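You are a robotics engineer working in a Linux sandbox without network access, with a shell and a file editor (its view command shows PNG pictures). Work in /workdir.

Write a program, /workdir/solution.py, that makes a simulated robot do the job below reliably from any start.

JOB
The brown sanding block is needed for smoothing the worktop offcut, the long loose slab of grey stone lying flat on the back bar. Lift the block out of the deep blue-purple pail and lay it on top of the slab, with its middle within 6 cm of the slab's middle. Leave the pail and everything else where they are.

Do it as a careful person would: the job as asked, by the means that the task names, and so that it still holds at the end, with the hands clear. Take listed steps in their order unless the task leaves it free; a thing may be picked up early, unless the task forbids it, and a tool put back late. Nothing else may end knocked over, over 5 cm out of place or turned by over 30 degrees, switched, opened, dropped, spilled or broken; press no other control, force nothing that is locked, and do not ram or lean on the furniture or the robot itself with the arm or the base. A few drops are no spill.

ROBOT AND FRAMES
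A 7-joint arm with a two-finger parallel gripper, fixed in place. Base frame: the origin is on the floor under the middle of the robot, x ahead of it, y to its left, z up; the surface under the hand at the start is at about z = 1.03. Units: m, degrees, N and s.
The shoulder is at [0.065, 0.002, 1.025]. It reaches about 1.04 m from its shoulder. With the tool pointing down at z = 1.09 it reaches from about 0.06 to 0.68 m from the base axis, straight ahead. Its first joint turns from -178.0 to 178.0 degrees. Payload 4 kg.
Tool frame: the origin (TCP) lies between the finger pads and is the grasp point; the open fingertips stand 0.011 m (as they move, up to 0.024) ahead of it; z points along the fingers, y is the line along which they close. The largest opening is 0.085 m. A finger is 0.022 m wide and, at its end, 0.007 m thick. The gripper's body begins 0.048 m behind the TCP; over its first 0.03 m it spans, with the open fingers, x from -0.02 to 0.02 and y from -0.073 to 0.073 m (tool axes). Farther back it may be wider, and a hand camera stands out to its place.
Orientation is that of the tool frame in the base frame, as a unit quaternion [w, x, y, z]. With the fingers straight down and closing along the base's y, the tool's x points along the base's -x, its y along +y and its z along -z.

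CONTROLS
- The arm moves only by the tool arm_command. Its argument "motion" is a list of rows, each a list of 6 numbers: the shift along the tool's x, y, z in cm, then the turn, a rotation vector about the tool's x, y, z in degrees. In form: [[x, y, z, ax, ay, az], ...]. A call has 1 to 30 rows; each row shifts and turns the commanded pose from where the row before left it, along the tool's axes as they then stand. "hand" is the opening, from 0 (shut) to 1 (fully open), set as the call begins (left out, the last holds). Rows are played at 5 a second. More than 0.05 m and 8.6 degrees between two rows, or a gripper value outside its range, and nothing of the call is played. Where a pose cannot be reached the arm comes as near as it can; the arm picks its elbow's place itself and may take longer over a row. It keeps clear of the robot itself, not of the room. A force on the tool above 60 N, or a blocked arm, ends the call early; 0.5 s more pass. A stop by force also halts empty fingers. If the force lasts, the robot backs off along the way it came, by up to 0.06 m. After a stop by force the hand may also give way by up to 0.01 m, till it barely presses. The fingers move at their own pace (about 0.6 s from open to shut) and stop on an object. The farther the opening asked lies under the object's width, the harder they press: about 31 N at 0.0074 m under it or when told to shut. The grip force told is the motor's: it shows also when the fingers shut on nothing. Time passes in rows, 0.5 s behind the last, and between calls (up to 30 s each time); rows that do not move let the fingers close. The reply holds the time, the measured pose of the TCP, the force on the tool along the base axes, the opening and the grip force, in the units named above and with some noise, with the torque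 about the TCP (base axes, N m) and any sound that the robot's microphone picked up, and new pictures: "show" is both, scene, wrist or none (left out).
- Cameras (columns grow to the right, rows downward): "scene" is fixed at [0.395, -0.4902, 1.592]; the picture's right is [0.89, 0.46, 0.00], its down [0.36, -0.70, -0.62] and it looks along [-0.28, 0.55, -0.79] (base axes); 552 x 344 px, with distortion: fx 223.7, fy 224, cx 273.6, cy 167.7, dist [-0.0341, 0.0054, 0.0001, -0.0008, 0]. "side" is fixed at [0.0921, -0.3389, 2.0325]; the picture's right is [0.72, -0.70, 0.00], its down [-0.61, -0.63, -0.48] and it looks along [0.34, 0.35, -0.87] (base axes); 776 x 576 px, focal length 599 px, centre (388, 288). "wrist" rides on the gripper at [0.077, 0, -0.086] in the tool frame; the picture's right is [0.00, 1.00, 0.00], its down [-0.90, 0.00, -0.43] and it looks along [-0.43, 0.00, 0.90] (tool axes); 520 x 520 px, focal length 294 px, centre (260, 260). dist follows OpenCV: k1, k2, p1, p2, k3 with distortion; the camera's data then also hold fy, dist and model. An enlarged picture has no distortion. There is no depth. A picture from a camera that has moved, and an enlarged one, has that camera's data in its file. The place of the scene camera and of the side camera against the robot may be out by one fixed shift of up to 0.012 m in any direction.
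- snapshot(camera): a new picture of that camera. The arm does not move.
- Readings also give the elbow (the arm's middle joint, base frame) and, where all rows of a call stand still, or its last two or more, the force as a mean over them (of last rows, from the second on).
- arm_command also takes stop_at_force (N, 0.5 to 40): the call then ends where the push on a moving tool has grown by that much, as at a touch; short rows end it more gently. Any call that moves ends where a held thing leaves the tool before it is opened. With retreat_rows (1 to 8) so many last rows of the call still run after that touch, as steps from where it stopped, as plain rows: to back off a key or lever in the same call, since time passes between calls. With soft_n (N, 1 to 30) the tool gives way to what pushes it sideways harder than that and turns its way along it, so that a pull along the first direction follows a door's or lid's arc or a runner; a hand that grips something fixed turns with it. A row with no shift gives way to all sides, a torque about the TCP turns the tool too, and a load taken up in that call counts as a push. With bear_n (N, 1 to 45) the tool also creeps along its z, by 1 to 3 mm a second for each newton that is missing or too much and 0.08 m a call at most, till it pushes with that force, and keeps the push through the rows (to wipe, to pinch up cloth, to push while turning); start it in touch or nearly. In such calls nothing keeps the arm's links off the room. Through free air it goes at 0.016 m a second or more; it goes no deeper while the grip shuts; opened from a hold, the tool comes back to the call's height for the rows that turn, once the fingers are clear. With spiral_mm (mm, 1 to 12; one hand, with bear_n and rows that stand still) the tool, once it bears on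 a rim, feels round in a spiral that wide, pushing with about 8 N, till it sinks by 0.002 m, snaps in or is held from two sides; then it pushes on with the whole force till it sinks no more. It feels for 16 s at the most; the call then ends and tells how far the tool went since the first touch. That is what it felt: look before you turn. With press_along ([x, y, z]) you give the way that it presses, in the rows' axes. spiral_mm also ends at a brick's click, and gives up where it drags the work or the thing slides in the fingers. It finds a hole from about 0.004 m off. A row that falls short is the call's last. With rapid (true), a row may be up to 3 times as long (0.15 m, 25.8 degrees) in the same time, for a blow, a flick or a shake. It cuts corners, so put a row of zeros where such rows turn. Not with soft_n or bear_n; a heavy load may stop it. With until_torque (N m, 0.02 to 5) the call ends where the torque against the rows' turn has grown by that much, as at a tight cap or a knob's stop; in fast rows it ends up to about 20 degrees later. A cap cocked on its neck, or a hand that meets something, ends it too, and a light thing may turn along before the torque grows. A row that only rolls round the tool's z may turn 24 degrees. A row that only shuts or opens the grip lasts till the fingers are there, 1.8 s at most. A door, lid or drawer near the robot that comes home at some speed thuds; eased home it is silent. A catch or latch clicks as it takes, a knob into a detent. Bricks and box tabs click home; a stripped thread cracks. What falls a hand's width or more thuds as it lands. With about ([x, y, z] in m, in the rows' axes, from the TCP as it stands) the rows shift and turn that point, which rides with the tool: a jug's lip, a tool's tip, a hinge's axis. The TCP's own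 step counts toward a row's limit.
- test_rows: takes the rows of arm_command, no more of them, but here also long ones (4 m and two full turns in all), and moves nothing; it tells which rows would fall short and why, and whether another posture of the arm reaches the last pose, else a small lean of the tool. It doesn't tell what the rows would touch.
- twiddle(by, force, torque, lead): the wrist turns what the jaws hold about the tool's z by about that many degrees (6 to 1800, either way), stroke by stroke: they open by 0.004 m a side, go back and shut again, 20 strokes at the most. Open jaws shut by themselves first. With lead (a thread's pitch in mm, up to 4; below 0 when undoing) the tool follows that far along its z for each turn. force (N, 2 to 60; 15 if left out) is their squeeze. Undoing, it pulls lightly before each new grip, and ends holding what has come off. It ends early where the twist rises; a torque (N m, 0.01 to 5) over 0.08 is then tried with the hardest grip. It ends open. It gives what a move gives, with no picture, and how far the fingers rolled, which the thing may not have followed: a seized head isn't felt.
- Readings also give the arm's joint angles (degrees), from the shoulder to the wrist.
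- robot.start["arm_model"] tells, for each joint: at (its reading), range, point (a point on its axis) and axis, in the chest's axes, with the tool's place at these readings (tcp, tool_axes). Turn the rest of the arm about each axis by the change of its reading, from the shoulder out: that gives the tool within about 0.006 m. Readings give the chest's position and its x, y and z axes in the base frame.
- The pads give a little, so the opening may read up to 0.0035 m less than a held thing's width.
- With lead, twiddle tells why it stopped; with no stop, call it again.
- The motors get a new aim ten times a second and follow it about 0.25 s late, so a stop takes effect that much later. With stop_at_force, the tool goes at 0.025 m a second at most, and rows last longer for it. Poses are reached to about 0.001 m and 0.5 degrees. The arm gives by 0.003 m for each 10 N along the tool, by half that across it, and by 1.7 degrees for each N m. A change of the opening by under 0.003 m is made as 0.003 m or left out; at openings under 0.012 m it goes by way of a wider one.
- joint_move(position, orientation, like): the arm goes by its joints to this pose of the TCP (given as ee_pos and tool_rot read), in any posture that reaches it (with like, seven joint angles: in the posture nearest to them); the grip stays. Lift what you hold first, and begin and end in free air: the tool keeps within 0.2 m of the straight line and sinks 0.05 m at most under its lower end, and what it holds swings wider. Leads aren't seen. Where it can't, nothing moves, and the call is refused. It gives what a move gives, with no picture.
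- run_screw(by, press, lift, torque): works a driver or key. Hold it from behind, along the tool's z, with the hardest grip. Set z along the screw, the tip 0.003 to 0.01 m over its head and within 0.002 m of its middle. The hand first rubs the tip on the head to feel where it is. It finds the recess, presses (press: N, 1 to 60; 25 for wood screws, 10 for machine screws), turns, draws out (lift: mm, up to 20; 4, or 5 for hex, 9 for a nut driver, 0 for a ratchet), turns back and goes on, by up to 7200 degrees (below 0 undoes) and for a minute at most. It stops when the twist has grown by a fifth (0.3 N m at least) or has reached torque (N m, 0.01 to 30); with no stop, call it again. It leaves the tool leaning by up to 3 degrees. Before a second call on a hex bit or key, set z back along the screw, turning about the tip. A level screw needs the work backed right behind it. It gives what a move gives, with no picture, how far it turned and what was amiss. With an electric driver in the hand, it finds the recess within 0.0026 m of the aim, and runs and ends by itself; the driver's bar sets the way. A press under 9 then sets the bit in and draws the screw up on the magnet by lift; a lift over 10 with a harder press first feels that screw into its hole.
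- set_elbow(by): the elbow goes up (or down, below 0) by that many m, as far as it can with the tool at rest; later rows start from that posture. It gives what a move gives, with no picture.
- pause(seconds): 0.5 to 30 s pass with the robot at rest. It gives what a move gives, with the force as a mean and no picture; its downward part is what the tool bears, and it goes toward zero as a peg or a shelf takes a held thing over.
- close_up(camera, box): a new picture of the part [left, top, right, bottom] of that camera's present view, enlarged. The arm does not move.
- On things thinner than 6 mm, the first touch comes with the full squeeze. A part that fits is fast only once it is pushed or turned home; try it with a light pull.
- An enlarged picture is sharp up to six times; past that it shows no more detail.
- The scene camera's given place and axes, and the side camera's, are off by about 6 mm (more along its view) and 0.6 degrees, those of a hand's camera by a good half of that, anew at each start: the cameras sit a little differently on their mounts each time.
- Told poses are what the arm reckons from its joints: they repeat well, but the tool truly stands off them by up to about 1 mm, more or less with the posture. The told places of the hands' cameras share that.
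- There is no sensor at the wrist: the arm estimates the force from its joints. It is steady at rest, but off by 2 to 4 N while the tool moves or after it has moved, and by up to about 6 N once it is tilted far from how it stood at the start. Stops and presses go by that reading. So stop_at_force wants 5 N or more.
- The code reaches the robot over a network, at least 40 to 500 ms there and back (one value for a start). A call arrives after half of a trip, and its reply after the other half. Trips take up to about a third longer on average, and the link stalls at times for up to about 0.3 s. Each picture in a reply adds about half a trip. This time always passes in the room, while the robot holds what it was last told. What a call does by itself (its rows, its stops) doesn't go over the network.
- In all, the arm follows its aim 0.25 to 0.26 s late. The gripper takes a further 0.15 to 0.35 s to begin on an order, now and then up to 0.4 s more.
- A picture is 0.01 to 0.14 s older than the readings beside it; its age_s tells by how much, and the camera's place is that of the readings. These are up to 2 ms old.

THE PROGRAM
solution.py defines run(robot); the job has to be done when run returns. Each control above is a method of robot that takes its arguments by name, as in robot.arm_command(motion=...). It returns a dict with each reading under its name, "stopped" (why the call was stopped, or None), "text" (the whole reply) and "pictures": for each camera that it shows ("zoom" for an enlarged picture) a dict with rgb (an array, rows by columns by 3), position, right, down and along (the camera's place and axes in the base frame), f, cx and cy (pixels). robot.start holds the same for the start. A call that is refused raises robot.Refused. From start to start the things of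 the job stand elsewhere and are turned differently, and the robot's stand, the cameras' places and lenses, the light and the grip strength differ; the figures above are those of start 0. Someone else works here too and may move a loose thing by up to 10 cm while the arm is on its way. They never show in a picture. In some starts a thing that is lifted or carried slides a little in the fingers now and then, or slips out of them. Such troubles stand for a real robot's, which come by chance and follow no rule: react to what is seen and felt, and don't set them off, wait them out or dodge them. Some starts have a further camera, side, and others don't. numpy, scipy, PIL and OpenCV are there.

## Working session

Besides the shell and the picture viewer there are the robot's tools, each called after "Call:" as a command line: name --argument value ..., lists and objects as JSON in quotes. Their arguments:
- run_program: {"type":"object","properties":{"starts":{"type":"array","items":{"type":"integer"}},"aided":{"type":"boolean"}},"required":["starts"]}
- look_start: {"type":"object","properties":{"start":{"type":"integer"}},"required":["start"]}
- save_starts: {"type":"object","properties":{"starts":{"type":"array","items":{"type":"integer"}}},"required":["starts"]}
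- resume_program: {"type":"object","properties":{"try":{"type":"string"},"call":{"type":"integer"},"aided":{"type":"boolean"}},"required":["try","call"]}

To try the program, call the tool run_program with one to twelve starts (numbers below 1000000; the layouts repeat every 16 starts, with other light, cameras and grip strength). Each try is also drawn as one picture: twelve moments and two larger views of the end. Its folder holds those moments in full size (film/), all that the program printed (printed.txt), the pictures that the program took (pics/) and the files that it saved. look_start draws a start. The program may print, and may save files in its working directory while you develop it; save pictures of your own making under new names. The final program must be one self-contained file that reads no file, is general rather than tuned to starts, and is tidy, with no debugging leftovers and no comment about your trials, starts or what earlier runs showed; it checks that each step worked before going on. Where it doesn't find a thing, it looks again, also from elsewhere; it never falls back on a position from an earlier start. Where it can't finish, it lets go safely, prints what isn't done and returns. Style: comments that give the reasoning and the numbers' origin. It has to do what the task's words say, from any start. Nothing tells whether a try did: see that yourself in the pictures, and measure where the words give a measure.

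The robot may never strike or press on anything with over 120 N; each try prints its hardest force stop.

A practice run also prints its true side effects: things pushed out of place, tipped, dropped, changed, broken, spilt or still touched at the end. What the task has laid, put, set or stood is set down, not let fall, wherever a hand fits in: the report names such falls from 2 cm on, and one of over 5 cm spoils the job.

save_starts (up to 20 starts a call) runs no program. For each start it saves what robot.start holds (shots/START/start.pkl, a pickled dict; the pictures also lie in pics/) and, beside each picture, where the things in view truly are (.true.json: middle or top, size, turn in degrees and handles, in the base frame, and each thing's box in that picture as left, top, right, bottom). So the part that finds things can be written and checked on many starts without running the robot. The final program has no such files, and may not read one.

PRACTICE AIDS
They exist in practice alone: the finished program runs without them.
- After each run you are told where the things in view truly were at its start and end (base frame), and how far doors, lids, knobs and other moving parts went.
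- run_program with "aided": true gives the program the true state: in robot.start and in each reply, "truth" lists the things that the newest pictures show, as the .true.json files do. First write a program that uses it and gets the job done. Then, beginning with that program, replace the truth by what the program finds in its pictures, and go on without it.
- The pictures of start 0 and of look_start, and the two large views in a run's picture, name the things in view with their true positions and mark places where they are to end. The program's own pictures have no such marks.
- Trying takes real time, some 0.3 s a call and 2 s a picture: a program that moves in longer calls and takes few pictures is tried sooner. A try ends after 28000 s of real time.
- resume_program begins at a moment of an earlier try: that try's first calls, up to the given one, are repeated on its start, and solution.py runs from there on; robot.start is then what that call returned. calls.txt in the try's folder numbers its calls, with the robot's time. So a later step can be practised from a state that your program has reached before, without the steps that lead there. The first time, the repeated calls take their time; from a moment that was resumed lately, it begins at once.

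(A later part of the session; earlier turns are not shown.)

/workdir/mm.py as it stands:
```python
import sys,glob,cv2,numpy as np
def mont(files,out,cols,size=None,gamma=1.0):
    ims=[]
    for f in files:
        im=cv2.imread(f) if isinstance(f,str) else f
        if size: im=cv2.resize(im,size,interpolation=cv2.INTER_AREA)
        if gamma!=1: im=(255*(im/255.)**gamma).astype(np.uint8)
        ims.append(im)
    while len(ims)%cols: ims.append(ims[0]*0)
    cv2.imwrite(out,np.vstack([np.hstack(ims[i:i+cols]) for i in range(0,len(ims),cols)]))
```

View /workdir/my/a.png

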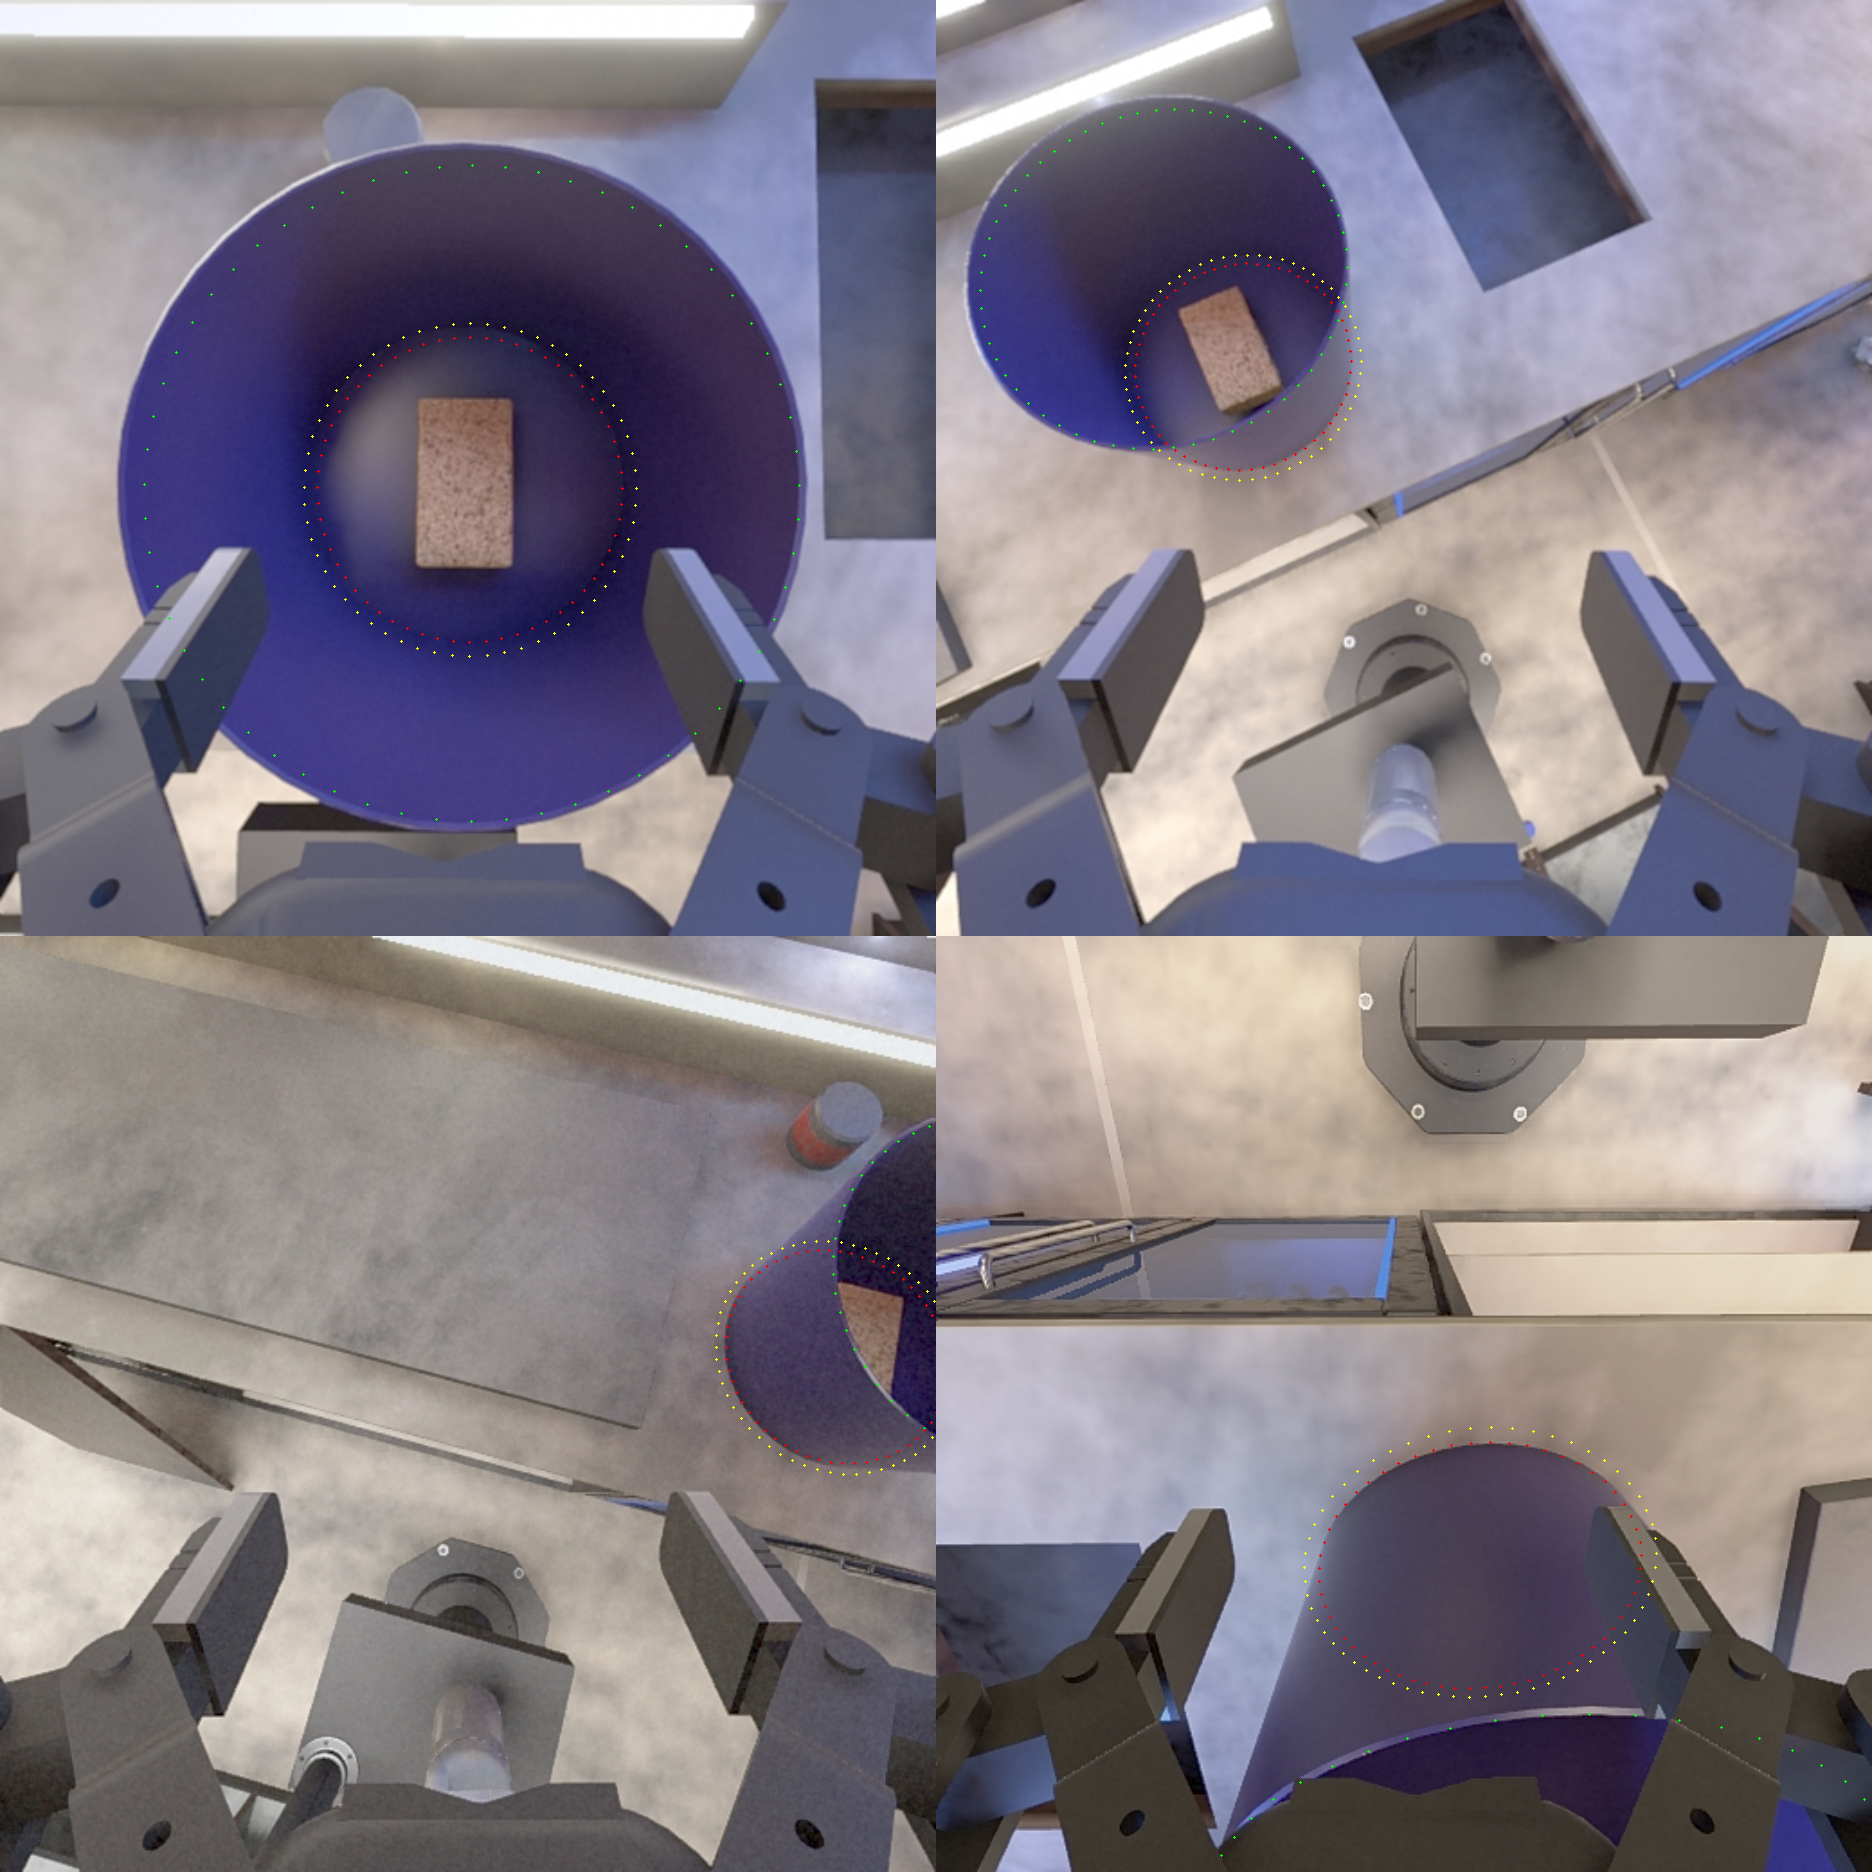

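```bash
mkdir -p /workdir/src; cd /workdir/src; cat > a_head.py <<'E'
"""Lift the sanding block out of the pail and lay it on the middle of the stone slab."""
from dataclasses import dataclass

import cv2
import numpy as np
from scipy.optimize import least_squares
from scipy.spatial.transform import Rotation

BAR_Z = 1.03
SLAB_SIZE = np.array([0.34, 0.84])
SLAB_Z = BAR_Z + 0.02
BLOCK_SIZE = np.array([0.11, 0.062, 0.03])
RIM_Z = BAR_Z + 0.18
PAIL_FLOOR_Z = BAR_Z + 0.004
PAIL_RADII = (0.11, 0.13)
PAIL_WALL = 0.009

SHOULDER = np.array([0.06, 0.0, 1.025])
UPPER_ARM, FOREARM, WRIST_TO_TCP = 0.421, 0.314, 0.31
REACH = 0.718
WRIST_BEND = 112.0
CAMERA_IN_TOOL = np.array([0.077, 0.0, -0.086])
UP = np.array([0.0, 0.0, 1.0])


def direction(degrees):
    return np.array([np.cos(np.radians(degrees)), np.sin(np.radians(degrees)), 0.0])


def bearing(point):
    return np.degrees(np.arctan2(point[1] - SHOULDER[1], point[0] - SHOULDER[0]))


def wrap(degrees):
    return (degrees + 180.0) % 360.0 - 180.0


def about(axis, degrees):
    return Rotation.from_euler(axis, degrees, degrees=True)


def tool_turn(heading, tilt):
    return about("z", heading) * about("x", 180) * about("y", tilt)


@dataclass
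class Slab:
    centre: np.ndarray
    yaw: float

    def margin(self, point):
        local = about("z", -self.yaw).apply(np.r_[point[:2] - self.centre, 0.0])[:2]
        return np.min(SLAB_SIZE / 2 - np.abs(local))


@dataclass
class Block:
    centre: np.ndarray
    turn: Rotation
    size: np.ndarray
E
cat > c_plan.py <<'E'


def posture(position, turn):
    fingers = turn.apply(UP)
    wrist = position - WRIST_TO_TCP * fingers - SHOULDER
    span = np.linalg.norm(wrist)
    elbow = np.arccos(np.clip((span**2 - UPPER_ARM**2 - FOREARM**2) / (2 * UPPER_ARM * FOREARM), -1, 1))
    swing = bearing(wrist + SHOULDER)
    upper = np.arccos(wrist[2] / span) - np.arctan2(FOREARM * np.sin(elbow), UPPER_ARM + FOREARM * np.cos(elbow))
    forearm = np.sin(upper + elbow) * direction(swing) + np.cos(upper + elbow) * UP
    bend = np.degrees(np.arccos(np.clip(forearm @ fingers, -1, 1)))
    side = turn.apply([0.0, 1.0, 0.0])
    roll = wrap(np.degrees(np.arctan2(side[0], -side[1])) - swing)
    return span, [swing, np.degrees(upper), 0.0, np.degrees(elbow), 0.0, bend, roll]


def in_reach(position, turn):
    span, joints = posture(position, turn)
    return span <= REACH and joints[5] <= WRIST_BEND


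def leaned(position, turn, degrees):
    return Rotation.from_rotvec(np.radians(degrees) * direction(bearing(position) - 90)) * turn


def within_reach(position, turn):
    for degrees in range(0, 61):
        if in_reach(position, leaned(position, turn, degrees)):
            break
    return position, leaned(position, turn, degrees)


def box_points(x, y, z):
    axes = [np.linspace(a, b, int(np.ceil((b - a) / 0.015)) + 1) for a, b in (x, y, z)]
    grid = np.stack(np.meshgrid(*axes), -1).reshape(-1, 3)
    on_face = np.isclose(grid, grid.min(0)) | np.isclose(grid, grid.max(0))
    return grid[on_face.sum(1) >= 2]


def tube_points(radius, z):
    return np.array([radius * direction(a) + h * UP for a in range(0, 360, 30) for h in np.arange(*z, 0.015)])


HAND = np.vstack([
    box_points((-0.011, 0.011), (-0.05, 0.05), (-0.02, 0.018)),
    box_points((-0.02, 0.02), (-0.073, 0.073), (-0.09, -0.025)),
    box_points((0.058, 0.106), (-0.022, 0.022), (-0.116, -0.077)),
    box_points((0.04, 0.08), (-0.047, 0.047), (-0.185, -0.135)),
    box_points((-0.06, -0.035), (-0.02, 0.02), (-0.135, -0.085)),
    tube_points(0.042, (-0.24, -0.075)),
    tube_points(0.06, (-0.37, -0.24)),
])


def pail_clearance(points, pail, inside):
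    radial = np.linalg.norm(points[..., :2] - pail, axis=-1)
    wall = np.interp(points[..., 2], (BAR_Z, RIM_Z), PAIL_RADII)
    gap = wall - PAIL_WALL - radial if inside else radial - wall
    over = np.maximum(points[..., 2] - RIM_Z, 0.0)
    return np.where(gap > 0, np.hypot(gap, over), np.where(over > 0, over, gap)).min(-1)


def in_pail(point, pail):
    return np.linalg.norm(point[:2] - pail) < PAIL_RADII[1] - PAIL_WALL


GRIP_HEIGHT = 0.025
CARRY_HEIGHT = 0.02
ROOM = 0.025


@dataclass
class Grip:
    tilt: float
    along: float
    size: np.ndarray

    @property
    def height(self):
        return max(GRIP_HEIGHT, self.size[2] - 0.015)

    def pose(self, centre, turn):
        offset = [self.along, 0.0, self.height - self.size[2] / 2]
        return centre + turn.apply(offset), turn * tool_turn(0, self.tilt)

    def resting(self, spot, heading, lift=0.0):
        return self.pose(np.r_[spot[:2], SLAB_Z + self.size[2] / 2 + lift], about("z", heading))

    def reaches(self, spot):
        return in_reach(*self.resting(spot, bearing(spot), CARRY_HEIGHT))

    def load(self):
        centre, turn = self.pose(np.zeros(3), Rotation.identity())
        return turn.inv().apply(box_points(*np.outer(self.size / 2, [-1, 1])) - centre)


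def way_up(position, turn, pail, load, top):
    inside = in_pail(position, pail)
    shape = np.vstack([HAND, load])
    steps = np.array([[x, y, 0.0] for x in np.linspace(-0.012, 0.012, 7) for y in np.linspace(-0.012, 0.012, 7)])
    way, least = [(position, turn)], pail_clearance(position + turn.apply(HAND), pail, inside)
    foot = position[2]
    for z in np.linspace(foot, top, int(np.ceil((top - foot) / 0.02)) + 1)[1:]:
        position, turn = within_reach(np.r_[position[:2], z], turn)
        if z > foot + 0.04:
            room = pail_clearance(position + turn.apply(shape) + steps[:, None], pail, inside)
            best = np.argmax(np.minimum(room, ROOM) - 0.2 * np.linalg.norm(steps, axis=1))
            position, turn = within_reach(position + steps[best], turn)
        least = min(least, pail_clearance(position + turn.apply(HAND), pail, inside))
        way.append((position, turn))
    return way, least


def plan_grasp(block, pail, goal):
    inside = in_pail(block.centre, pail)
    options = []
    for half_turn in (0, 180):
        turn = block.turn * about("z", half_turn)
        for tilt in np.arange(-15.0, 56.0, 2.5):
            for along in (-0.025, -0.012, 0.0, 0.012, 0.025):
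                grip = Grip(tilt, along * block.size[0] / BLOCK_SIZE[0], block.size)
                if tilt > 35 and along > -0.02:
                    continue
                pose = grip.pose(block.centre, turn)
                roll = abs(posture(*pose)[1][6])
                if roll > 160 or not in_reach(pose[0] + 0.01 * UP, pose[1]):
                    continue
                room = pail_clearance(pose[0] + pose[1].apply(HAND), pail, inside)
                merit = (min(room, ROOM) + 0.004 * grip.reaches(goal) - 0.05 * abs(along)
                         - 2e-5 * abs(tilt - 10) - 1e-5 * roll)
                if not inside and not grip.reaches(goal):
                    merit += 1e-4 * tilt - 0.006
                options.append((merit, grip, pose))
    best = None
    for merit, grip, pose in sorted(options, key=lambda o: -o[0])[:12]:
        top = RIM_Z + 0.065 if inside else pose[0][2] + 0.08
        way, room = way_up(*pose, pail, grip.load(), top)
        merit += min(room, ROOM)
        if best is None or merit > best[0]:
            best = merit, grip, way, room
    return best and best[1:]


def plan_spot(grip, slab, pail):
    if grip.reaches(slab.centre):
        return slab.centre
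    spots = [slab.centre + about("z", slab.yaw).apply([x, y, 0.0])[:2]
             for x in np.linspace(-0.08, 0.08, 9) for y in np.linspace(-0.32, 0.32, 33)]
    spots = [s for s in spots if grip.reaches(s + 0.02 * direction(bearing(s))[:2])]
    return max(spots, key=lambda s: slab.margin(s) - np.linalg.norm(s - slab.centre), default=None)


class Arm:
    def __init__(self, robot):
        self.robot = robot
        self.reply = robot.start

    @property
    def pose(self):
        w, x, y, z = self.reply["tool_rot"]
        return np.array(self.reply["ee_pos"]), Rotation.from_quat([x, y, z, w])

    def follow(self, way, step=0.03, **options):
        position, turn = self.pose
        rows = []
        for goal, goal_turn in way:
            spin = (turn.inv() * goal_turn).as_rotvec()
            count = int(np.ceil(max(np.linalg.norm(goal - position) / step, np.linalg.norm(spin) / np.radians(6), 1)))
            for i in range(count):
                axes = turn * Rotation.from_rotvec(spin * i / count)
                rows.append(np.r_[100 * axes.inv().apply(goal - position) / count, np.degrees(spin) / count].tolist())
            position, turn = goal, goal_turn
        for first in range(0, len(rows), 30):
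            self.reply = self.robot.arm_command(motion=rows[first:first + 30], **options)
            if self.reply["stopped"]:
                return False
        return np.linalg.norm(self.pose[0] - position) < 0.008

    def swing(self, position, turn):
        x, y, z, w = turn.as_quat().tolist()
        like = [float(j) for j in posture(position, turn)[1]]
        self.reply = self.robot.joint_move(position=position.tolist(), orientation=[w, x, y, z], like=like)

    def grip(self, opening):
        self.reply = self.robot.arm_command(motion=[[0.0] * 6], hand=opening)
        return self.reply["finger_gap"]
E
cat > dev_aided.py <<'E'


def ring(az,r,z,tilt):
    return SHOULDER*[1,1,0]+r*direction(az)+z*UP, tool_turn(az,tilt)
def run(robot):
    import json
    arm=Arm(robot); T={t['name']:t for t in robot.start['truth']}; log=[]
    def st(tag):
        r=arm.reply; print(tag,r['time'],r['stopped'],r['ee_pos'],r['joint angles'],r['contact_force'],r['finger_gap'],r['gripper_force'])
    def snap(tag):
        r=robot.snapshot(camera='wrist'); T.update({t['name']:t for t in r['truth']}); log.append((tag,dict(T),arm.reply['finger_gap']))
        json.dump(log,open('log.json','w')); b=T['sanding block']; print('   snap',tag,b['centre'],b['yaw'],b['tilt'])
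    p,R=arm.pose
    arm.follow([(np.r_[p[:2],1.33],leaned(p,R,25))])
    for w in (ring(55,.40,1.44,45),ring(15,.30,1.43,35),ring(-25,.30,1.43,35)):
        arm.swing(*w); st('look'); snap('sweep')
    for attempt in range(4):
        s=T['worktop offcut']; slab=Slab(np.array(s['centre'][:2]),s['yaw']); pail=np.array(T['purple pail']['centre'][:2])
        b=T['sanding block']; c=np.array(b['centre'])
        if attempt and np.linalg.norm(c[:2]-slab.centre)<0.03: break
        block=Block(c,about('z',b['yaw']),BLOCK_SIZE)
        grip,way,room=plan_grasp(block,pail,slab.centre); print(grip,room)
        inside=in_pail(c,pail)
        if inside:
            arm.swing(*within_reach(np.r_[way[-1][0][:2],1.30],way[-1][1])); st('hover'); snap('hover')
        arm.follow(way[:2:-1],hand=1); st('near'); snap('near')
        arm.follow(way[2::-1],step=0.005,stop_at_force=8); st('at')
        arm.grip(0); st('shut'); snap('shut')
        ok=arm.follow(way[1:] if inside else way[1:2],step=0.02); st('up'); snap('up')
        spot=plan_spot(grip,slab,pail); print('spot',spot,slab)
        q,Q=grip.resting(spot,bearing(spot),CARRY_HEIGHT)
        w=[]
        if inside:
            p,R=arm.pose; d=(q-p)[:2]; d/=np.linalg.norm(d)
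            w.append(within_reach(np.r_[pail+0.27*d,p[2]],R))
        if ok: ok=arm.follow(w+[(q,Q)]); st('over'); snap('over')
        if ok: arm.follow([(q-(CARRY_HEIGHT+0.012)*UP,Q)],step=0.002,stop_at_force=6); st('touch')
        arm.grip(1); st('open')
        p,R=arm.pose
        arm.follow([within_reach(p+0.04*UP-0.04*R.apply(UP),R)]); st('off'); snap('off')
        p,R=arm.pose
        arm.follow([within_reach(np.r_[p[:2]-0.08*direction(bearing(p))[:2],1.30],leaned(p,R,max(0,30-grip.tilt)))]); st('high'); snap('high')
    arm.swing(*ring(55,.40,1.44,45)); snap('sweep')
    print(robot.snapshot(camera='scene')['text'][:100])
E
cat a_head.py c_plan.py dev_aided.py > ../solution.py; cd ..; python3 - <<'E'
from solution import *
import time
for c,g in (((0.459,-0.33),(0.504,0.295)),((0.59,-0.24),(0.63,0.36)),((0.59,-0.064),(0.548,0.703)),((0.68,-0.24),(0.548,0.703))):
    t=time.time()
    grip,way,room=plan_grasp(Block(np.r_[c,1.049],about('z',0),BLOCK_SIZE),np.array(c),np.array(g))
    print(grip,room,time.time()-t,way[-1][0],np.degrees((way[-1][1]*way[0][1].inv()).magnitude()))
    sp=plan_spot(grip,Slab(np.array(g),5),np.array(c)); print(sp,time.time()-t)
    print(plan_grasp(Block(np.r_[sp,1.065],about('z',bearing(sp)),BLOCK_SIZE),np.array(c),np.array(g))[::2])
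E
```

```text
Grip(tilt=np.float64(12.5), along=np.float64(0.0), size=array([0.11 , 0.062, 0.03 ])) 0.025558662047999336 0.19292092323303223 [ 0.459 -0.33   1.275] 3.0
[0.504 0.295] 0.19362831115722656
(Grip(tilt=np.float64(10.0), along=np.float64(0.0), size=array([0.11 , 0.062, 0.03 ])), np.float64(0.4177219634619643))
Grip(tilt=np.float64(12.5), along=np.float64(0.0), size=array([0.11 , 0.062, 0.03 ])) 0.025558662047999392 0.17885231971740723 [ 0.59  -0.24   1.275] 9.999999999999998
[0.63 0.36] 0.17955851554870605
(Grip(tilt=np.float64(12.5), along=np.float64(0.0), size=array([0.11 , 0.062, 0.03 ])), np.float64(0.3851161482715169))
Grip(tilt=np.float64(12.5), along=np.float64(0.0), size=array([0.11 , 0.062, 0.03 ])) 0.025558662047999392 0.17268943786621094 [ 0.59  -0.064  1.275] 2.000000000000002
[0.5507366  0.44224626] 0.202805757522583
(Grip(tilt=np.float64(37.5), along=np.float64(-0.025), size=array([0.11 , 0.062, 0.03 ])), np.float64(0.24110560326234287))
Grip(tilt=np.float64(12.5), along=np.float64(0.0), size=array([0.11 , 0.062, 0.03 ])) 0.025558662047999392 0.1764812469482422 [ 0.68  -0.24   1.275] 21.000000000000014
[0.5507366  0.44224626] 0.20525264739990234
(Grip(tilt=np.float64(37.5), along=np.float64(-0.025), size=array([0.11 , 0.062, 0.03 ])), np.float64(0.4348879451693574))
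```

Call:
run_program --starts '[0,6,10,12]' --aided true

```text
start 0: the program crashed; ended at 2 s after 2 calls; force stops 0; side effects: none; picture: runs/004_start0/film.png
truly, at the start (base frame, m): sanding block middle [0.459, -0.33, 1.049], turned 0.0 degrees; worktop offcut middle [0.504, 0.295, 1.04], turned 3.0 degrees; purple pail middle [0.459, -0.33, 1.12], turned 0.0 degrees; tape roll middle [0.679, -0.27, 1.056], turned 0.0 degrees
truly, at the end (base frame, m): sanding block middle [0.459, -0.33, 1.049], turned 0.0 degrees; worktop offcut middle [0.504, 0.295, 1.04], turned 3.0 degrees; purple pail middle [0.459, -0.33, 1.12], turned 0.0 degrees
Traceback (most recent call last):
  File "solution.py", line 262, in run
    arm.swing(*w); st('look'); snap('sweep')
    ~~~~~~~~~^^^^
  File "solution.py", line 242, in swing
    self.reply = self.robot.joint_move(position=position.tolist(), orientation=[w, x, y, z], like=like)
                 ~~~~~~~~~~~~~~~~~~~~~^^^^^^^^^^^^^^^^^^^^^^^^^^^^^^^^^^^^^^^^^^^^^^^^^^^^^^^^^^^^^^^^^
Refused: it found no way there; nothing moved

start 6: the program crashed; ended at 99 s after 66 calls; force stops 0; side effects: top offcut2 was pushed out of place; picture: runs/004_start6/film.png
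truly, at the start (base frame, m): sanding block middle [0.59, -0.064, 1.049], turned 0.0 degrees; worktop offcut middle [0.548, 0.703, 1.04], turned -175.0 degrees
truly, at the end (base frame, m): sanding block middle [0.597, 0.58, 1.045], turned 3.0 degrees; worktop offcut middle [0.519, 1.04, 1.04], turned -171.0 degrees
 -2.6] 0.0851 0.1
   snap off [0.59, 0.383, 1.045] 19.0 0
high 77.3 None [0.4672, 0.318, 1.3001] [46.9, 2.4, -11.9, 78.5, 40.2, 66.2, -44.7] [0.9, -2.5, -4.8] 0.0851 0.0
   snap high [0.59, 0.383, 1.045] 19.0 0
Grip(tilt=np.float64(55.0), along=np.float64(-0.025), size=array([0.11 , 0.062, 0.03 ])) 0.22524736186837202
near 80.5 None [0.5676, 0.3752, 1.1027] [46.8, 16.5, -0.7, 101.7, 67.6, 25.2, -82.7] [0.7, -2.4, -3.3] 0.0851 0.0
   snap near [0.59, 0.383, 1.045] 19.0 0
at 84.3 None [0.5665, 0.3747, 1.058] [50.8, 19.6, 4.5, 106.8, 84.6, 21.3, -102.4] [1.3, -2.3, 1.6] 0.0851 0.0
shut 86.4 None [0.5659, 0.3753, 1.0581] [51.0, 19.6, 4.5, 106.8, 84.7, 21.6, -102.4] [-0.9, -1.1, 2.1] 0.0621 21.9
   snap shut [0.591, 0.384, 1.045] 19.0 0
up 87.9 None [0.5665, 0.3741, 1.068] [50.0, 18.9, 3.0, 105.2, 77.9, 23.0, -95.1] [0.7, -1.4, -4.3] 0.0621 21.2
   snap up [0.592, 0.382, 1.055] 18.0 1
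spot [0.54931216 0.78544723] Slab(centre=array([0.542, 0.845]), yaw=-173.0)
over 91.6 stopped in row 9: the held thing left the tool; the commanded pose is now the measured one [0.5637, 0.5826, 1.1045] [44.7, 33.8, -17.8, 75.7, 59.5, 28.3, -58.3] [-0.3, -6.3, 0.5] 0.0384 4.1
   snap over [0.597, 0.603, 1.068] 11.0 40
open 94.6 None [0.5697, 0.5765, 1.1149] [44.3, 32.9, -17.3, 75.9, 59.6, 27.7, -58.4] [0.1, -1.7, -2.3] 0.0851 0.1
off 96.0 None [0.5362, 0.5654, 1.1634] [42.0, 28.0, -23.1, 75.1, 52.6, 33.9, -50.4] [-0.4, -0.7, -2.9] 0.0851 0.1
   snap off [0.597, 0.58, 1.045] 3.0 0
high 98.4 None [0.4858, 0.5048, 1.2996] [35.8, 16.6, -31.4, 67.3, 37.8, 49.8, -33.8] [1.3, 0.5, -3.8] 0.0851 0.0
   snap high [0.597, 0.58, 1.045] 3.0 0
Traceback (most recent call last):
  File "solution.py", line 289, in run
    arm.swing(*ring(55,.40,1.44,45)); snap('sweep')
    ~~~~~~~~~^^^^^^^^^^^^^^^^^^^^^^^
  File "solution.py", line 242, in swing
    self.reply = self.robot.joint_move(position=position.tolist(), orientation=[w, x, y, z], like=like)
                 ~~~~~~~~~~~~~~~~~~~~~^^^^^^^^^^^^^^^^^^^^^^^^^^^^^^^^^^^^^^^^^^^^^^^^^^^^^^^^^^^^^^^^^
Refused: it found no way there; nothing moved

start 10: the program ran to its end; ended at 47 s after 27 calls; force stops 0; side effects: none; picture: runs/004_start10/film.png
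truly, at the start (base frame, m): sanding block middle [0.59, -0.24, 1.049], turned 0.0 degrees; worktop offcut middle [0.63, 0.36, 1.04], turned 0.0 degrees; purple pail middle [0.59, -0.24, 1.12], turned 0.0 degrees
truly, at the end (base frame, m): sanding block middle [0.63, 0.36, 1.065], turned 32.0 degrees; worktop offcut middle [0.63, 0.36, 1.04], turned 0.0 degrees
look 10.1 None [0.2892, 0.3276, 1.4398] [54.4, -6.3, -0.4, 52.7, 0.0, 88.7, 0.3] [1.5, -1.0, -0.5] 0.0851 0.1
   snap sweep [0.59, -0.24, 1.049] 0.0 0
look 12.8 None [0.35, 0.0781, 1.43] [14.9, -10.2, 0.3, 49.0, -0.3, 106.2, 0.3] [1.0, 0.1, 0.6] 0.0851 0.0
   snap sweep [0.59, -0.24, 1.049] 0.0 0
look 15.5 None [0.3313, -0.1269, 1.4307] [-23.9, -10.2, 1.1, 48.9, 0.1, 106.3, -0.1] [0.7, 0.8, -0.5] 0.0851 0.0
   snap sweep [0.59, -0.24, 1.049] 0.0 0
Grip(tilt=np.float64(12.5), along=np.float64(0.0), size=array([0.11 , 0.062, 0.03 ])) 0.025558662047999392
hover 18.3 None [0.5908, -0.24, 1.2994] [-29.0, 27.6, -3.0, 27.4, -4.8, 100.0, 25.3] [-0.6, 1.7, -0.3] 0.0851 0.0
   snap hover [0.59, -0.24, 1.049] 0.0 0
near 20.9 None [0.5897, -0.2403, 1.1186] [-29.1, 29.8, -3.0, 54.7, -4.1, 84.3, 26.6] [0.3, -0.4, 0.8] 0.0851 0.1
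   snap near [0.59, -0.24, 1.049] 0.0 0
at 24.3 None [0.5897, -0.2401, 1.0579] [-29.3, 29.8, -3.1, 65.8, -4.2, 73.3, 27.5] [0.3, 0.0, 2.2] 0.0851 0.1
shut 26.3 None [0.5895, -0.2399, 1.0587] [-29.3, 29.7, -3.1, 65.7, -4.3, 73.4, 27.5] [0.3, -0.1, 1.9] 0.0619 21.7
   snap shut [0.59, -0.239, 1.049] 0.0 0
up 29.3 None [0.591, -0.2388, 1.275] [-28.4, 29.4, -2.5, 27.8, -4.7, 101.6, 25.4] [0.1, -0.6, -1.1] 0.0619 21.6
   snap up [0.593, -0.239, 1.266] 1.0 10
spot [0.63 0.36] Slab(centre=array([0.63, 0.36]), yaw=0.0)
over 35.2 None [0.6297, 0.3594, 1.0943] [29.0, 46.8, -12.9, 28.7, 10.5, 92.7, -2.8] [0.0, 1.0, -0.8] 0.0619 22.2
   snap over [0.63, 0.36, 1.085] 33.0 0
touch 38.8 stopped in row 14: the force on the tool changed by as much as was asked; the commanded pose now lies on the row's line, as far along as the tool got [0.6299, 0.3588, 1.0747] [28.1, 45.4, -13.2, 35.2, 10.1, 87.4, -3.4] [0.2, -0.2, 2.3] 0.0619 22.0
open 40.8 None [0.6294, 0.3592, 1.0733] [28.1, 45.4, -13.2, 35.5, 10.1, 87.2, -3.5] [0.3, 0.3, 2.1] 0.0851 0.3
off 42.0 None [0.6226, 0.3543, 1.1533] [28.9, 43.2, -12.8, 25.6, 9.9, 95.2, -2.6] [0.2, 0.8, -0.4] 0.0848 0.1
   snap off [0.63, 0.36, 1.065] 32.0 0
high 44.1 None [0.5553, 0.3117, 1.2997] [23.5, 18.2, -15.0, 47.8, 6.8, 80.6, -3.1] [-0.6, 0.4, -0.3] 0.0851 0.0
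   snap high [0.63, 0.36, 1.065] 32.0 0
   snap sweep [0.63, 0.36, 1.065] 32.0 0
taken

start 12: the program crashed; ended at 2 s after 2 calls; force stops 0; side effects: none; picture: runs/004_start12/film.png
truly, at the start (base frame, m): sanding block middle [0.59, -0.072, 1.049], turned 0.0 degrees; worktop offcut middle [0.682, 0.508, 1.04], turned 1.0 degrees; purple pail middle [0.59, -0.072, 1.12], turned 0.0 degrees
truly, at the end (base frame, m): sanding block middle [0.59, -0.072, 1.049], turned 0.0 degrees; worktop offcut middle [0.682, 0.508, 1.04], turned 1.0 degrees
Traceback (most recent call last):
  File "solution.py", line 262, in run
    arm.swing(*w); st('look'); snap('sweep')
    ~~~~~~~~~^^^^
  File "solution.py", line 242, in swing
    self.reply = self.robot.joint_move(position=position.tolist(), orientation=[w, x, y, z], like=like)
                 ~~~~~~~~~~~~~~~~~~~~~^^^^^^^^^^^^^^^^^^^^^^^^^^^^^^^^^^^^^^^^^^^^^^^^^^^^^^^^^^^^^^^^^
Refused: it found no way there; nothing moved
```

```bash
cd /workdir; cut -c1-260 runs/004_start6/printed.txt | head -48; cat runs/004_start6/calls.txt | head -40 | tr '\n' ';'
```

```text
look 8.7 None [0.2895, 0.3281, 1.4396] [50.4, -6.4, -3.3, 53.1, -1.1, 88.3, 1.0] [-0.6, -0.5, -3.2] 0.0851 0.1
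   snap sweep [0.59, -0.064, 1.049] 0.0 0
look 11.8 None [0.3497, 0.0771, 1.4302] [14.3, -10.3, 0.2, 49.1, -0.6, 106.1, 0.4] [-1.0, -1.7, -3.8] 0.0851 0.1
   snap sweep [0.59, -0.064, 1.049] 0.0 0
look 15.1 None [0.3318, -0.1267, 1.43] [-24.7, -10.3, 0.8, 49.3, -0.5, 106.0, 0.5] [0.7, -0.4, -1.5] 0.0851 0.1
   snap sweep [0.59, -0.064, 1.049] 0.0 0
Grip(tilt=np.float64(12.5), along=np.float64(0.0), size=array([0.11 , 0.062, 0.03 ])) 0.025558662047999392
hover 18.2 None [0.5901, -0.0634, 1.2998] [-8.2, 26.3, -0.8, 26.2, -1.3, 109.1, 7.1] [-0.1, 0.9, -2.2] 0.0851 0.2
   snap hover [0.59, -0.064, 1.049] 0.0 0
near 21.3 None [0.5898, -0.0644, 1.1179] [-9.2, 21.3, -1.5, 68.1, -1.3, 78.1, 7.9] [1.2, -0.4, -1.6] 0.0851 0.1
   snap near [0.59, -0.064, 1.049] 0.0 0
at 25.0 None [0.5899, -0.0638, 1.0593] [-8.9, 22.2, -1.6, 77.4, -0.9, 68.2, 7.7] [0.8, 1.8, -2.9] 0.0851 0.1
shut 27.1 None [0.5896, -0.0639, 1.0589] [-8.9, 22.2, -1.6, 77.6, -0.9, 68.0, 7.8] [-0.5, 0.4, -2.5] 0.0621 21.5
   snap shut [0.59, -0.064, 1.049] 0.0 0
up 30.5 None [0.5899, -0.0641, 1.2751] [-8.4, 28.0, -0.5, 27.5, -1.9, 110.0, 7.1] [-0.1, 0.1, -1.4] 0.0621 21.8
   snap up [0.59, -0.065, 1.266] 0.0 2
spot [0.5507366  0.44224626] Slab(centre=array([0.548, 0.703]), yaw=-175.0)
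over 34.1 stopped in row 11: the held thing left the tool; the commanded pose is now the measured one [0.5685, 0.2106, 1.2705] [25.5, 28.1, -1.1, 29.3, 7.2, 106.1, -22.2] [-0.3, -0.7, -1.0] 0.0112 0.1
   snap over [0.574, 0.17, 1.045] 2.0 0
open 36.3 None [0.5687, 0.2108, 1.2702] [25.5, 28.2, -1.1, 29.2, 7.2, 106.3, -22.2] [-0.4, -0.8, -1.2] 0.0851 0.1
off 37.8 None [0.556, 0.2095, 1.3494] [26.6, 22.4, -0.9, 26.2, 8.0, 103.9, -22.9] [-1.3, -1.2, -1.3] 0.0851 0.1
   snap off [0.574, 0.17, 1.045] 2.0 0
high 40.0 None [0.4823, 0.1784, 1.2995] [25.7, -8.7, -2.9, 84.7, 10.5, 59.6, -30.4] [0.0, -1.9, -3.0] 0.0851 0.1
   snap high [0.574, 0.17, 1.045] 2.0 0
Grip(tilt=np.float64(37.5), along=np.float64(-0.025), size=array([0.11 , 0.062, 0.03 ])) 0.03936824516722068
near 43.0 None [0.5491, 0.1704, 1.1022] [24.9, 6.0, -3.9, 101.8, 25.4, 40.6, -41.6] [0.6, -0.3, -1.9] 0.0851 0.0
   snap near [0.574, 0.17, 1.045] 2.0 0
at 46.6 None [0.5495, 0.1682, 1.0557] [25.7, 8.3, -2.6, 108.1, 30.6, 32.7, -47.9] [-1.6, -0.7, -2.6] 0.0851 0.1
shut 48.7 None [0.5493, 0.1683, 1.056] [25.7, 8.4, -2.7, 107.9, 30.4, 33.1, -47.6] [0.2, -0.5, -1.6] 0.0621 22.1
   snap shut [0.574, 0.169, 1.045] 2.0 0
up 50.2 None [0.5489, 0.1689, 1.0704] [25.3, 7.5, -3.3, 106.0, 28.5, 35.6, -45.4] [-2.0, -1.2, -2.3] 0.0621 21.6
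   snap up [0.574, 0.171, 1.06] 2.0 0
spot [0.548 0.703] Slab(centre=array([0.548, 0.703]), yaw=-175.0)
over 53.0 stopped in row 8: the held thing left the tool; the commanded pose is now the measured one [0.5399, 0.2889, 1.0728] [35.4, 17.0, -8.3, 90.5, 29.8, 50.3, -40.9] [-0.2, -1.9, -0.1] 0.0624 21.6
   snap over [0.576, 0.298, 1.054] 13.0 9
open 54.9 None [0.5385, 0.2913, 1.0731] [35.5, 17.0, -8.4, 90.3, 29.7, 50.6, -40.7] [0.3, -1.3, -1.2] 0.0851 0.1
off 56.3 None [0.5156, 0.2899, 1.147] [36.1, 12.8, -10.0, 82.4, 26.4, 62.2, -36.1] [-1.3, -1.4, -2.5] 0.0851 0.0
   snap off [0.576, 0.301, 1.045] 12.0 0
high 58.8 None [0.4498, 0.2465, 1.2997] [36.6, 5.0, -11.3, 63.2, 22.9, 87.5, -26.7] [1.4, -0.1, -2.5] 0.0851 0.1
   snap high [0.576, 0.301, 1.045] 12.0 0
Grip(tilt=np.float64(52.5), along=np.float64(-0.025), size=array([0.11 , 0.062, 0.03 ])) 0.15826202614353252
near 61.9 None [0.5506, 0.2964, 1.1024] [39.7, 10.2, -5.0, 107.8, 63.1, 29.1, -80.2] [1.0, -1.1, -3.3] 0.0851 0.1
   snap near [0.576, 0.301, 1.045] 12.0 0
at 65.5 None [0.551, 0.2955, 1.0556] [45.7, 13.7, 1.9, 113.1, 77.6, 25.2, -97.6] [0.3, 0.2, -0.1] 0.0851 0.0
shut 67.6 None [0.5514, 0.2957, 1.0552] [45.9, 13.7, 2.2, 113.5, 79.2, 24.9, -99.4] [-0.3, -1.0, -0.6] 0.0621 21.5
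   snap shut [0.576, 0.301, 1.045] 12.0 0
up 69.0 None [0.5513, 0.2954, 1.0708] [44.7, 12.5, 0.6, 111.3, 71.7, 26.4, -90.7] [-0.6, -0.9, -3.7] 0.0621 21.3
   snap up [0.576, 0.301, 1.06] 12.0 1
1 1.7 s arm_command;2 8.7 s joint_move;3 9.0 s snapshot;4 11.8 s joint_move;5 12.1 s snapshot;6 15.1 s joint_move;7 15.3 s snapshot;8 18.2 s joint_move;9 18.6 s snapshot;10 21.3 s arm_command;11 21.6 s snapshot;12 25.0 s arm_command;13 27.1 s arm_command;14 27.3 s snapshot;15 30.5 s arm_command;16 30.8 s snapshot;17 34.1 s arm_command;18 34.4 s snapshot;19 36.3 s arm_command;20 37.8 s arm_command;21 38.1 s snapshot;22 40.0 s arm_command;23 40.3 s snapshot;24 43.0 s arm_command;25 43.3 s snapshot;26 46.6 s arm_command;27 48.7 s arm_command;28 49.0 s snapshot;29 50.2 s arm_command;30 50.4 s snapshot;31 53.0 s arm_command;32 53.3 s snapshot;33 54.9 s arm_command;34 56.3 s arm_command;35 56.6 s snapshot;36 58.8 s arm_command;37 59.1 s snapshot;38 61.9 s arm_command;39 62.2 s snapshot;40 65.5 s arm_command;
```

```bash
cd /workdir; python3 -c "
from mm import *
fs=sorted(glob.glob(f'runs/004_start6/pics/*wrist.png'))[4:24]
mont(fs,'my/a.png',5,(360,360))"
```

```text
(no output)
```

View /workdir/my/a.png

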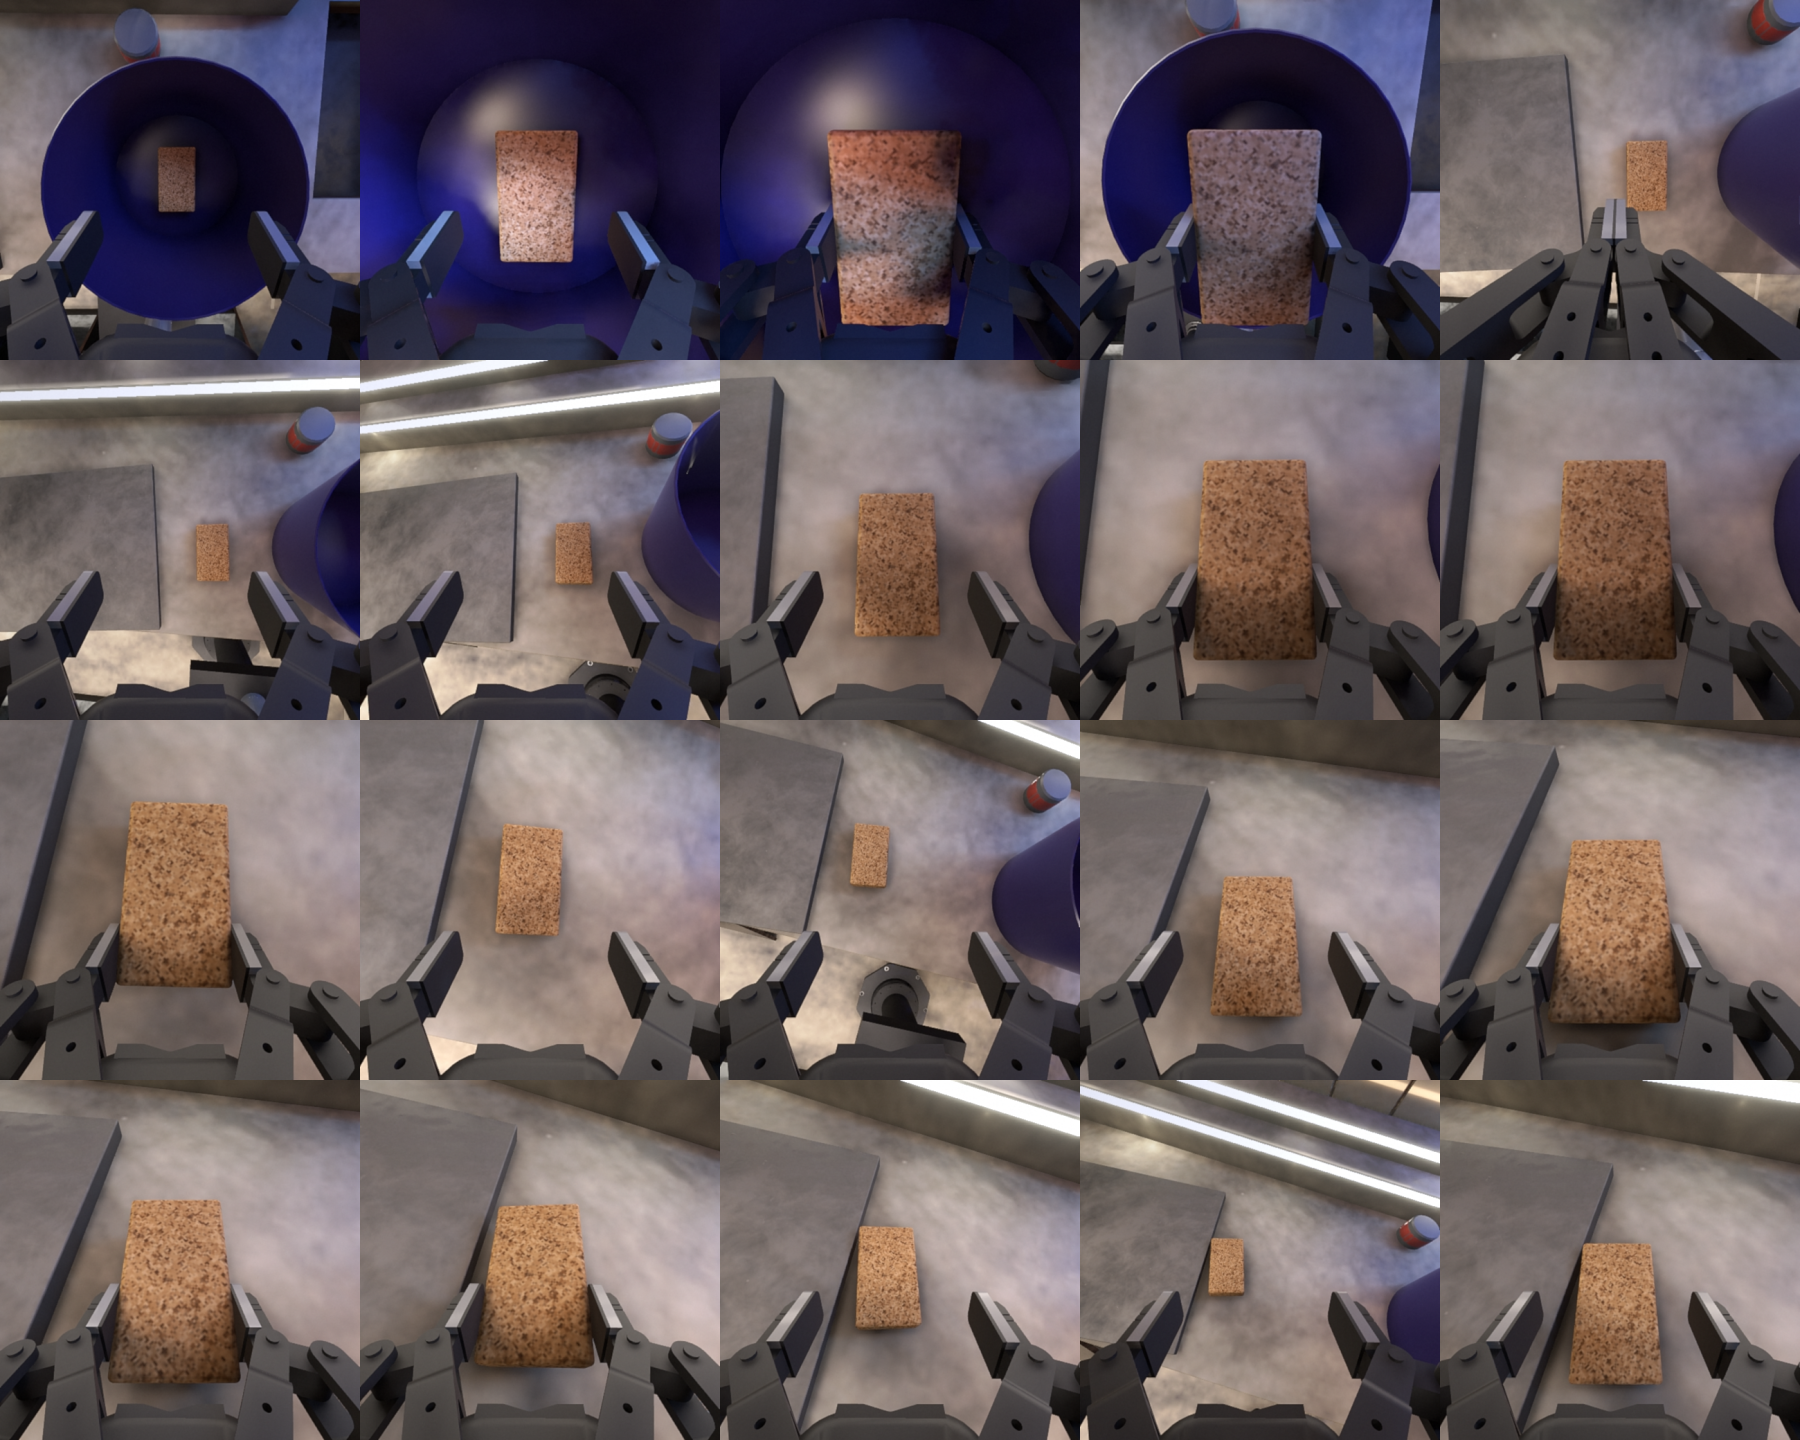

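```bash
cd /workdir/src; cat > dev_jm.py <<'E'


def ring(az,r,z,tilt):
    return SHOULDER*[1,1,0]+r*direction(az)+z*UP, tool_turn(az,tilt)
def run(robot):
    arm=Arm(robot)
    p,R=arm.pose
    arm.follow([(np.r_[p[:2],1.33],leaned(p,R,25))])
    print(arm.reply['joint angles'])
    def tr(*a):
        for i in range(3):
            try:
                arm.swing(*ring(*a)); print(a,'ok',i,arm.reply['time'],arm.reply['joint angles'],np.round(posture(*ring(*a))[1])); return True
            except robot.Refused as e: print(a,'refused',i)
    tr(55,.40,1.44,45) or tr(55,.50,1.38,35) or tr(30,.50,1.38,35) or tr(10,.50,1.38,35)
    for a in ((55,.40,1.44,45),(50,.66,1.30,50),(55,.40,1.44,45),(-30,.5,1.36,25),(60,.5,1.38,35),(15,.3,1.43,35),(-30,.55,1.30,25),(55,.40,1.44,45)): tr(*a)
E
cat a_head.py c_plan.py dev_jm.py > ../solution.py; tail -3 ../runs/004_start6/calls.txt
```

```text
63 96.3 s snapshot
64 98.4 s arm_command
65 98.7 s snapshot
```

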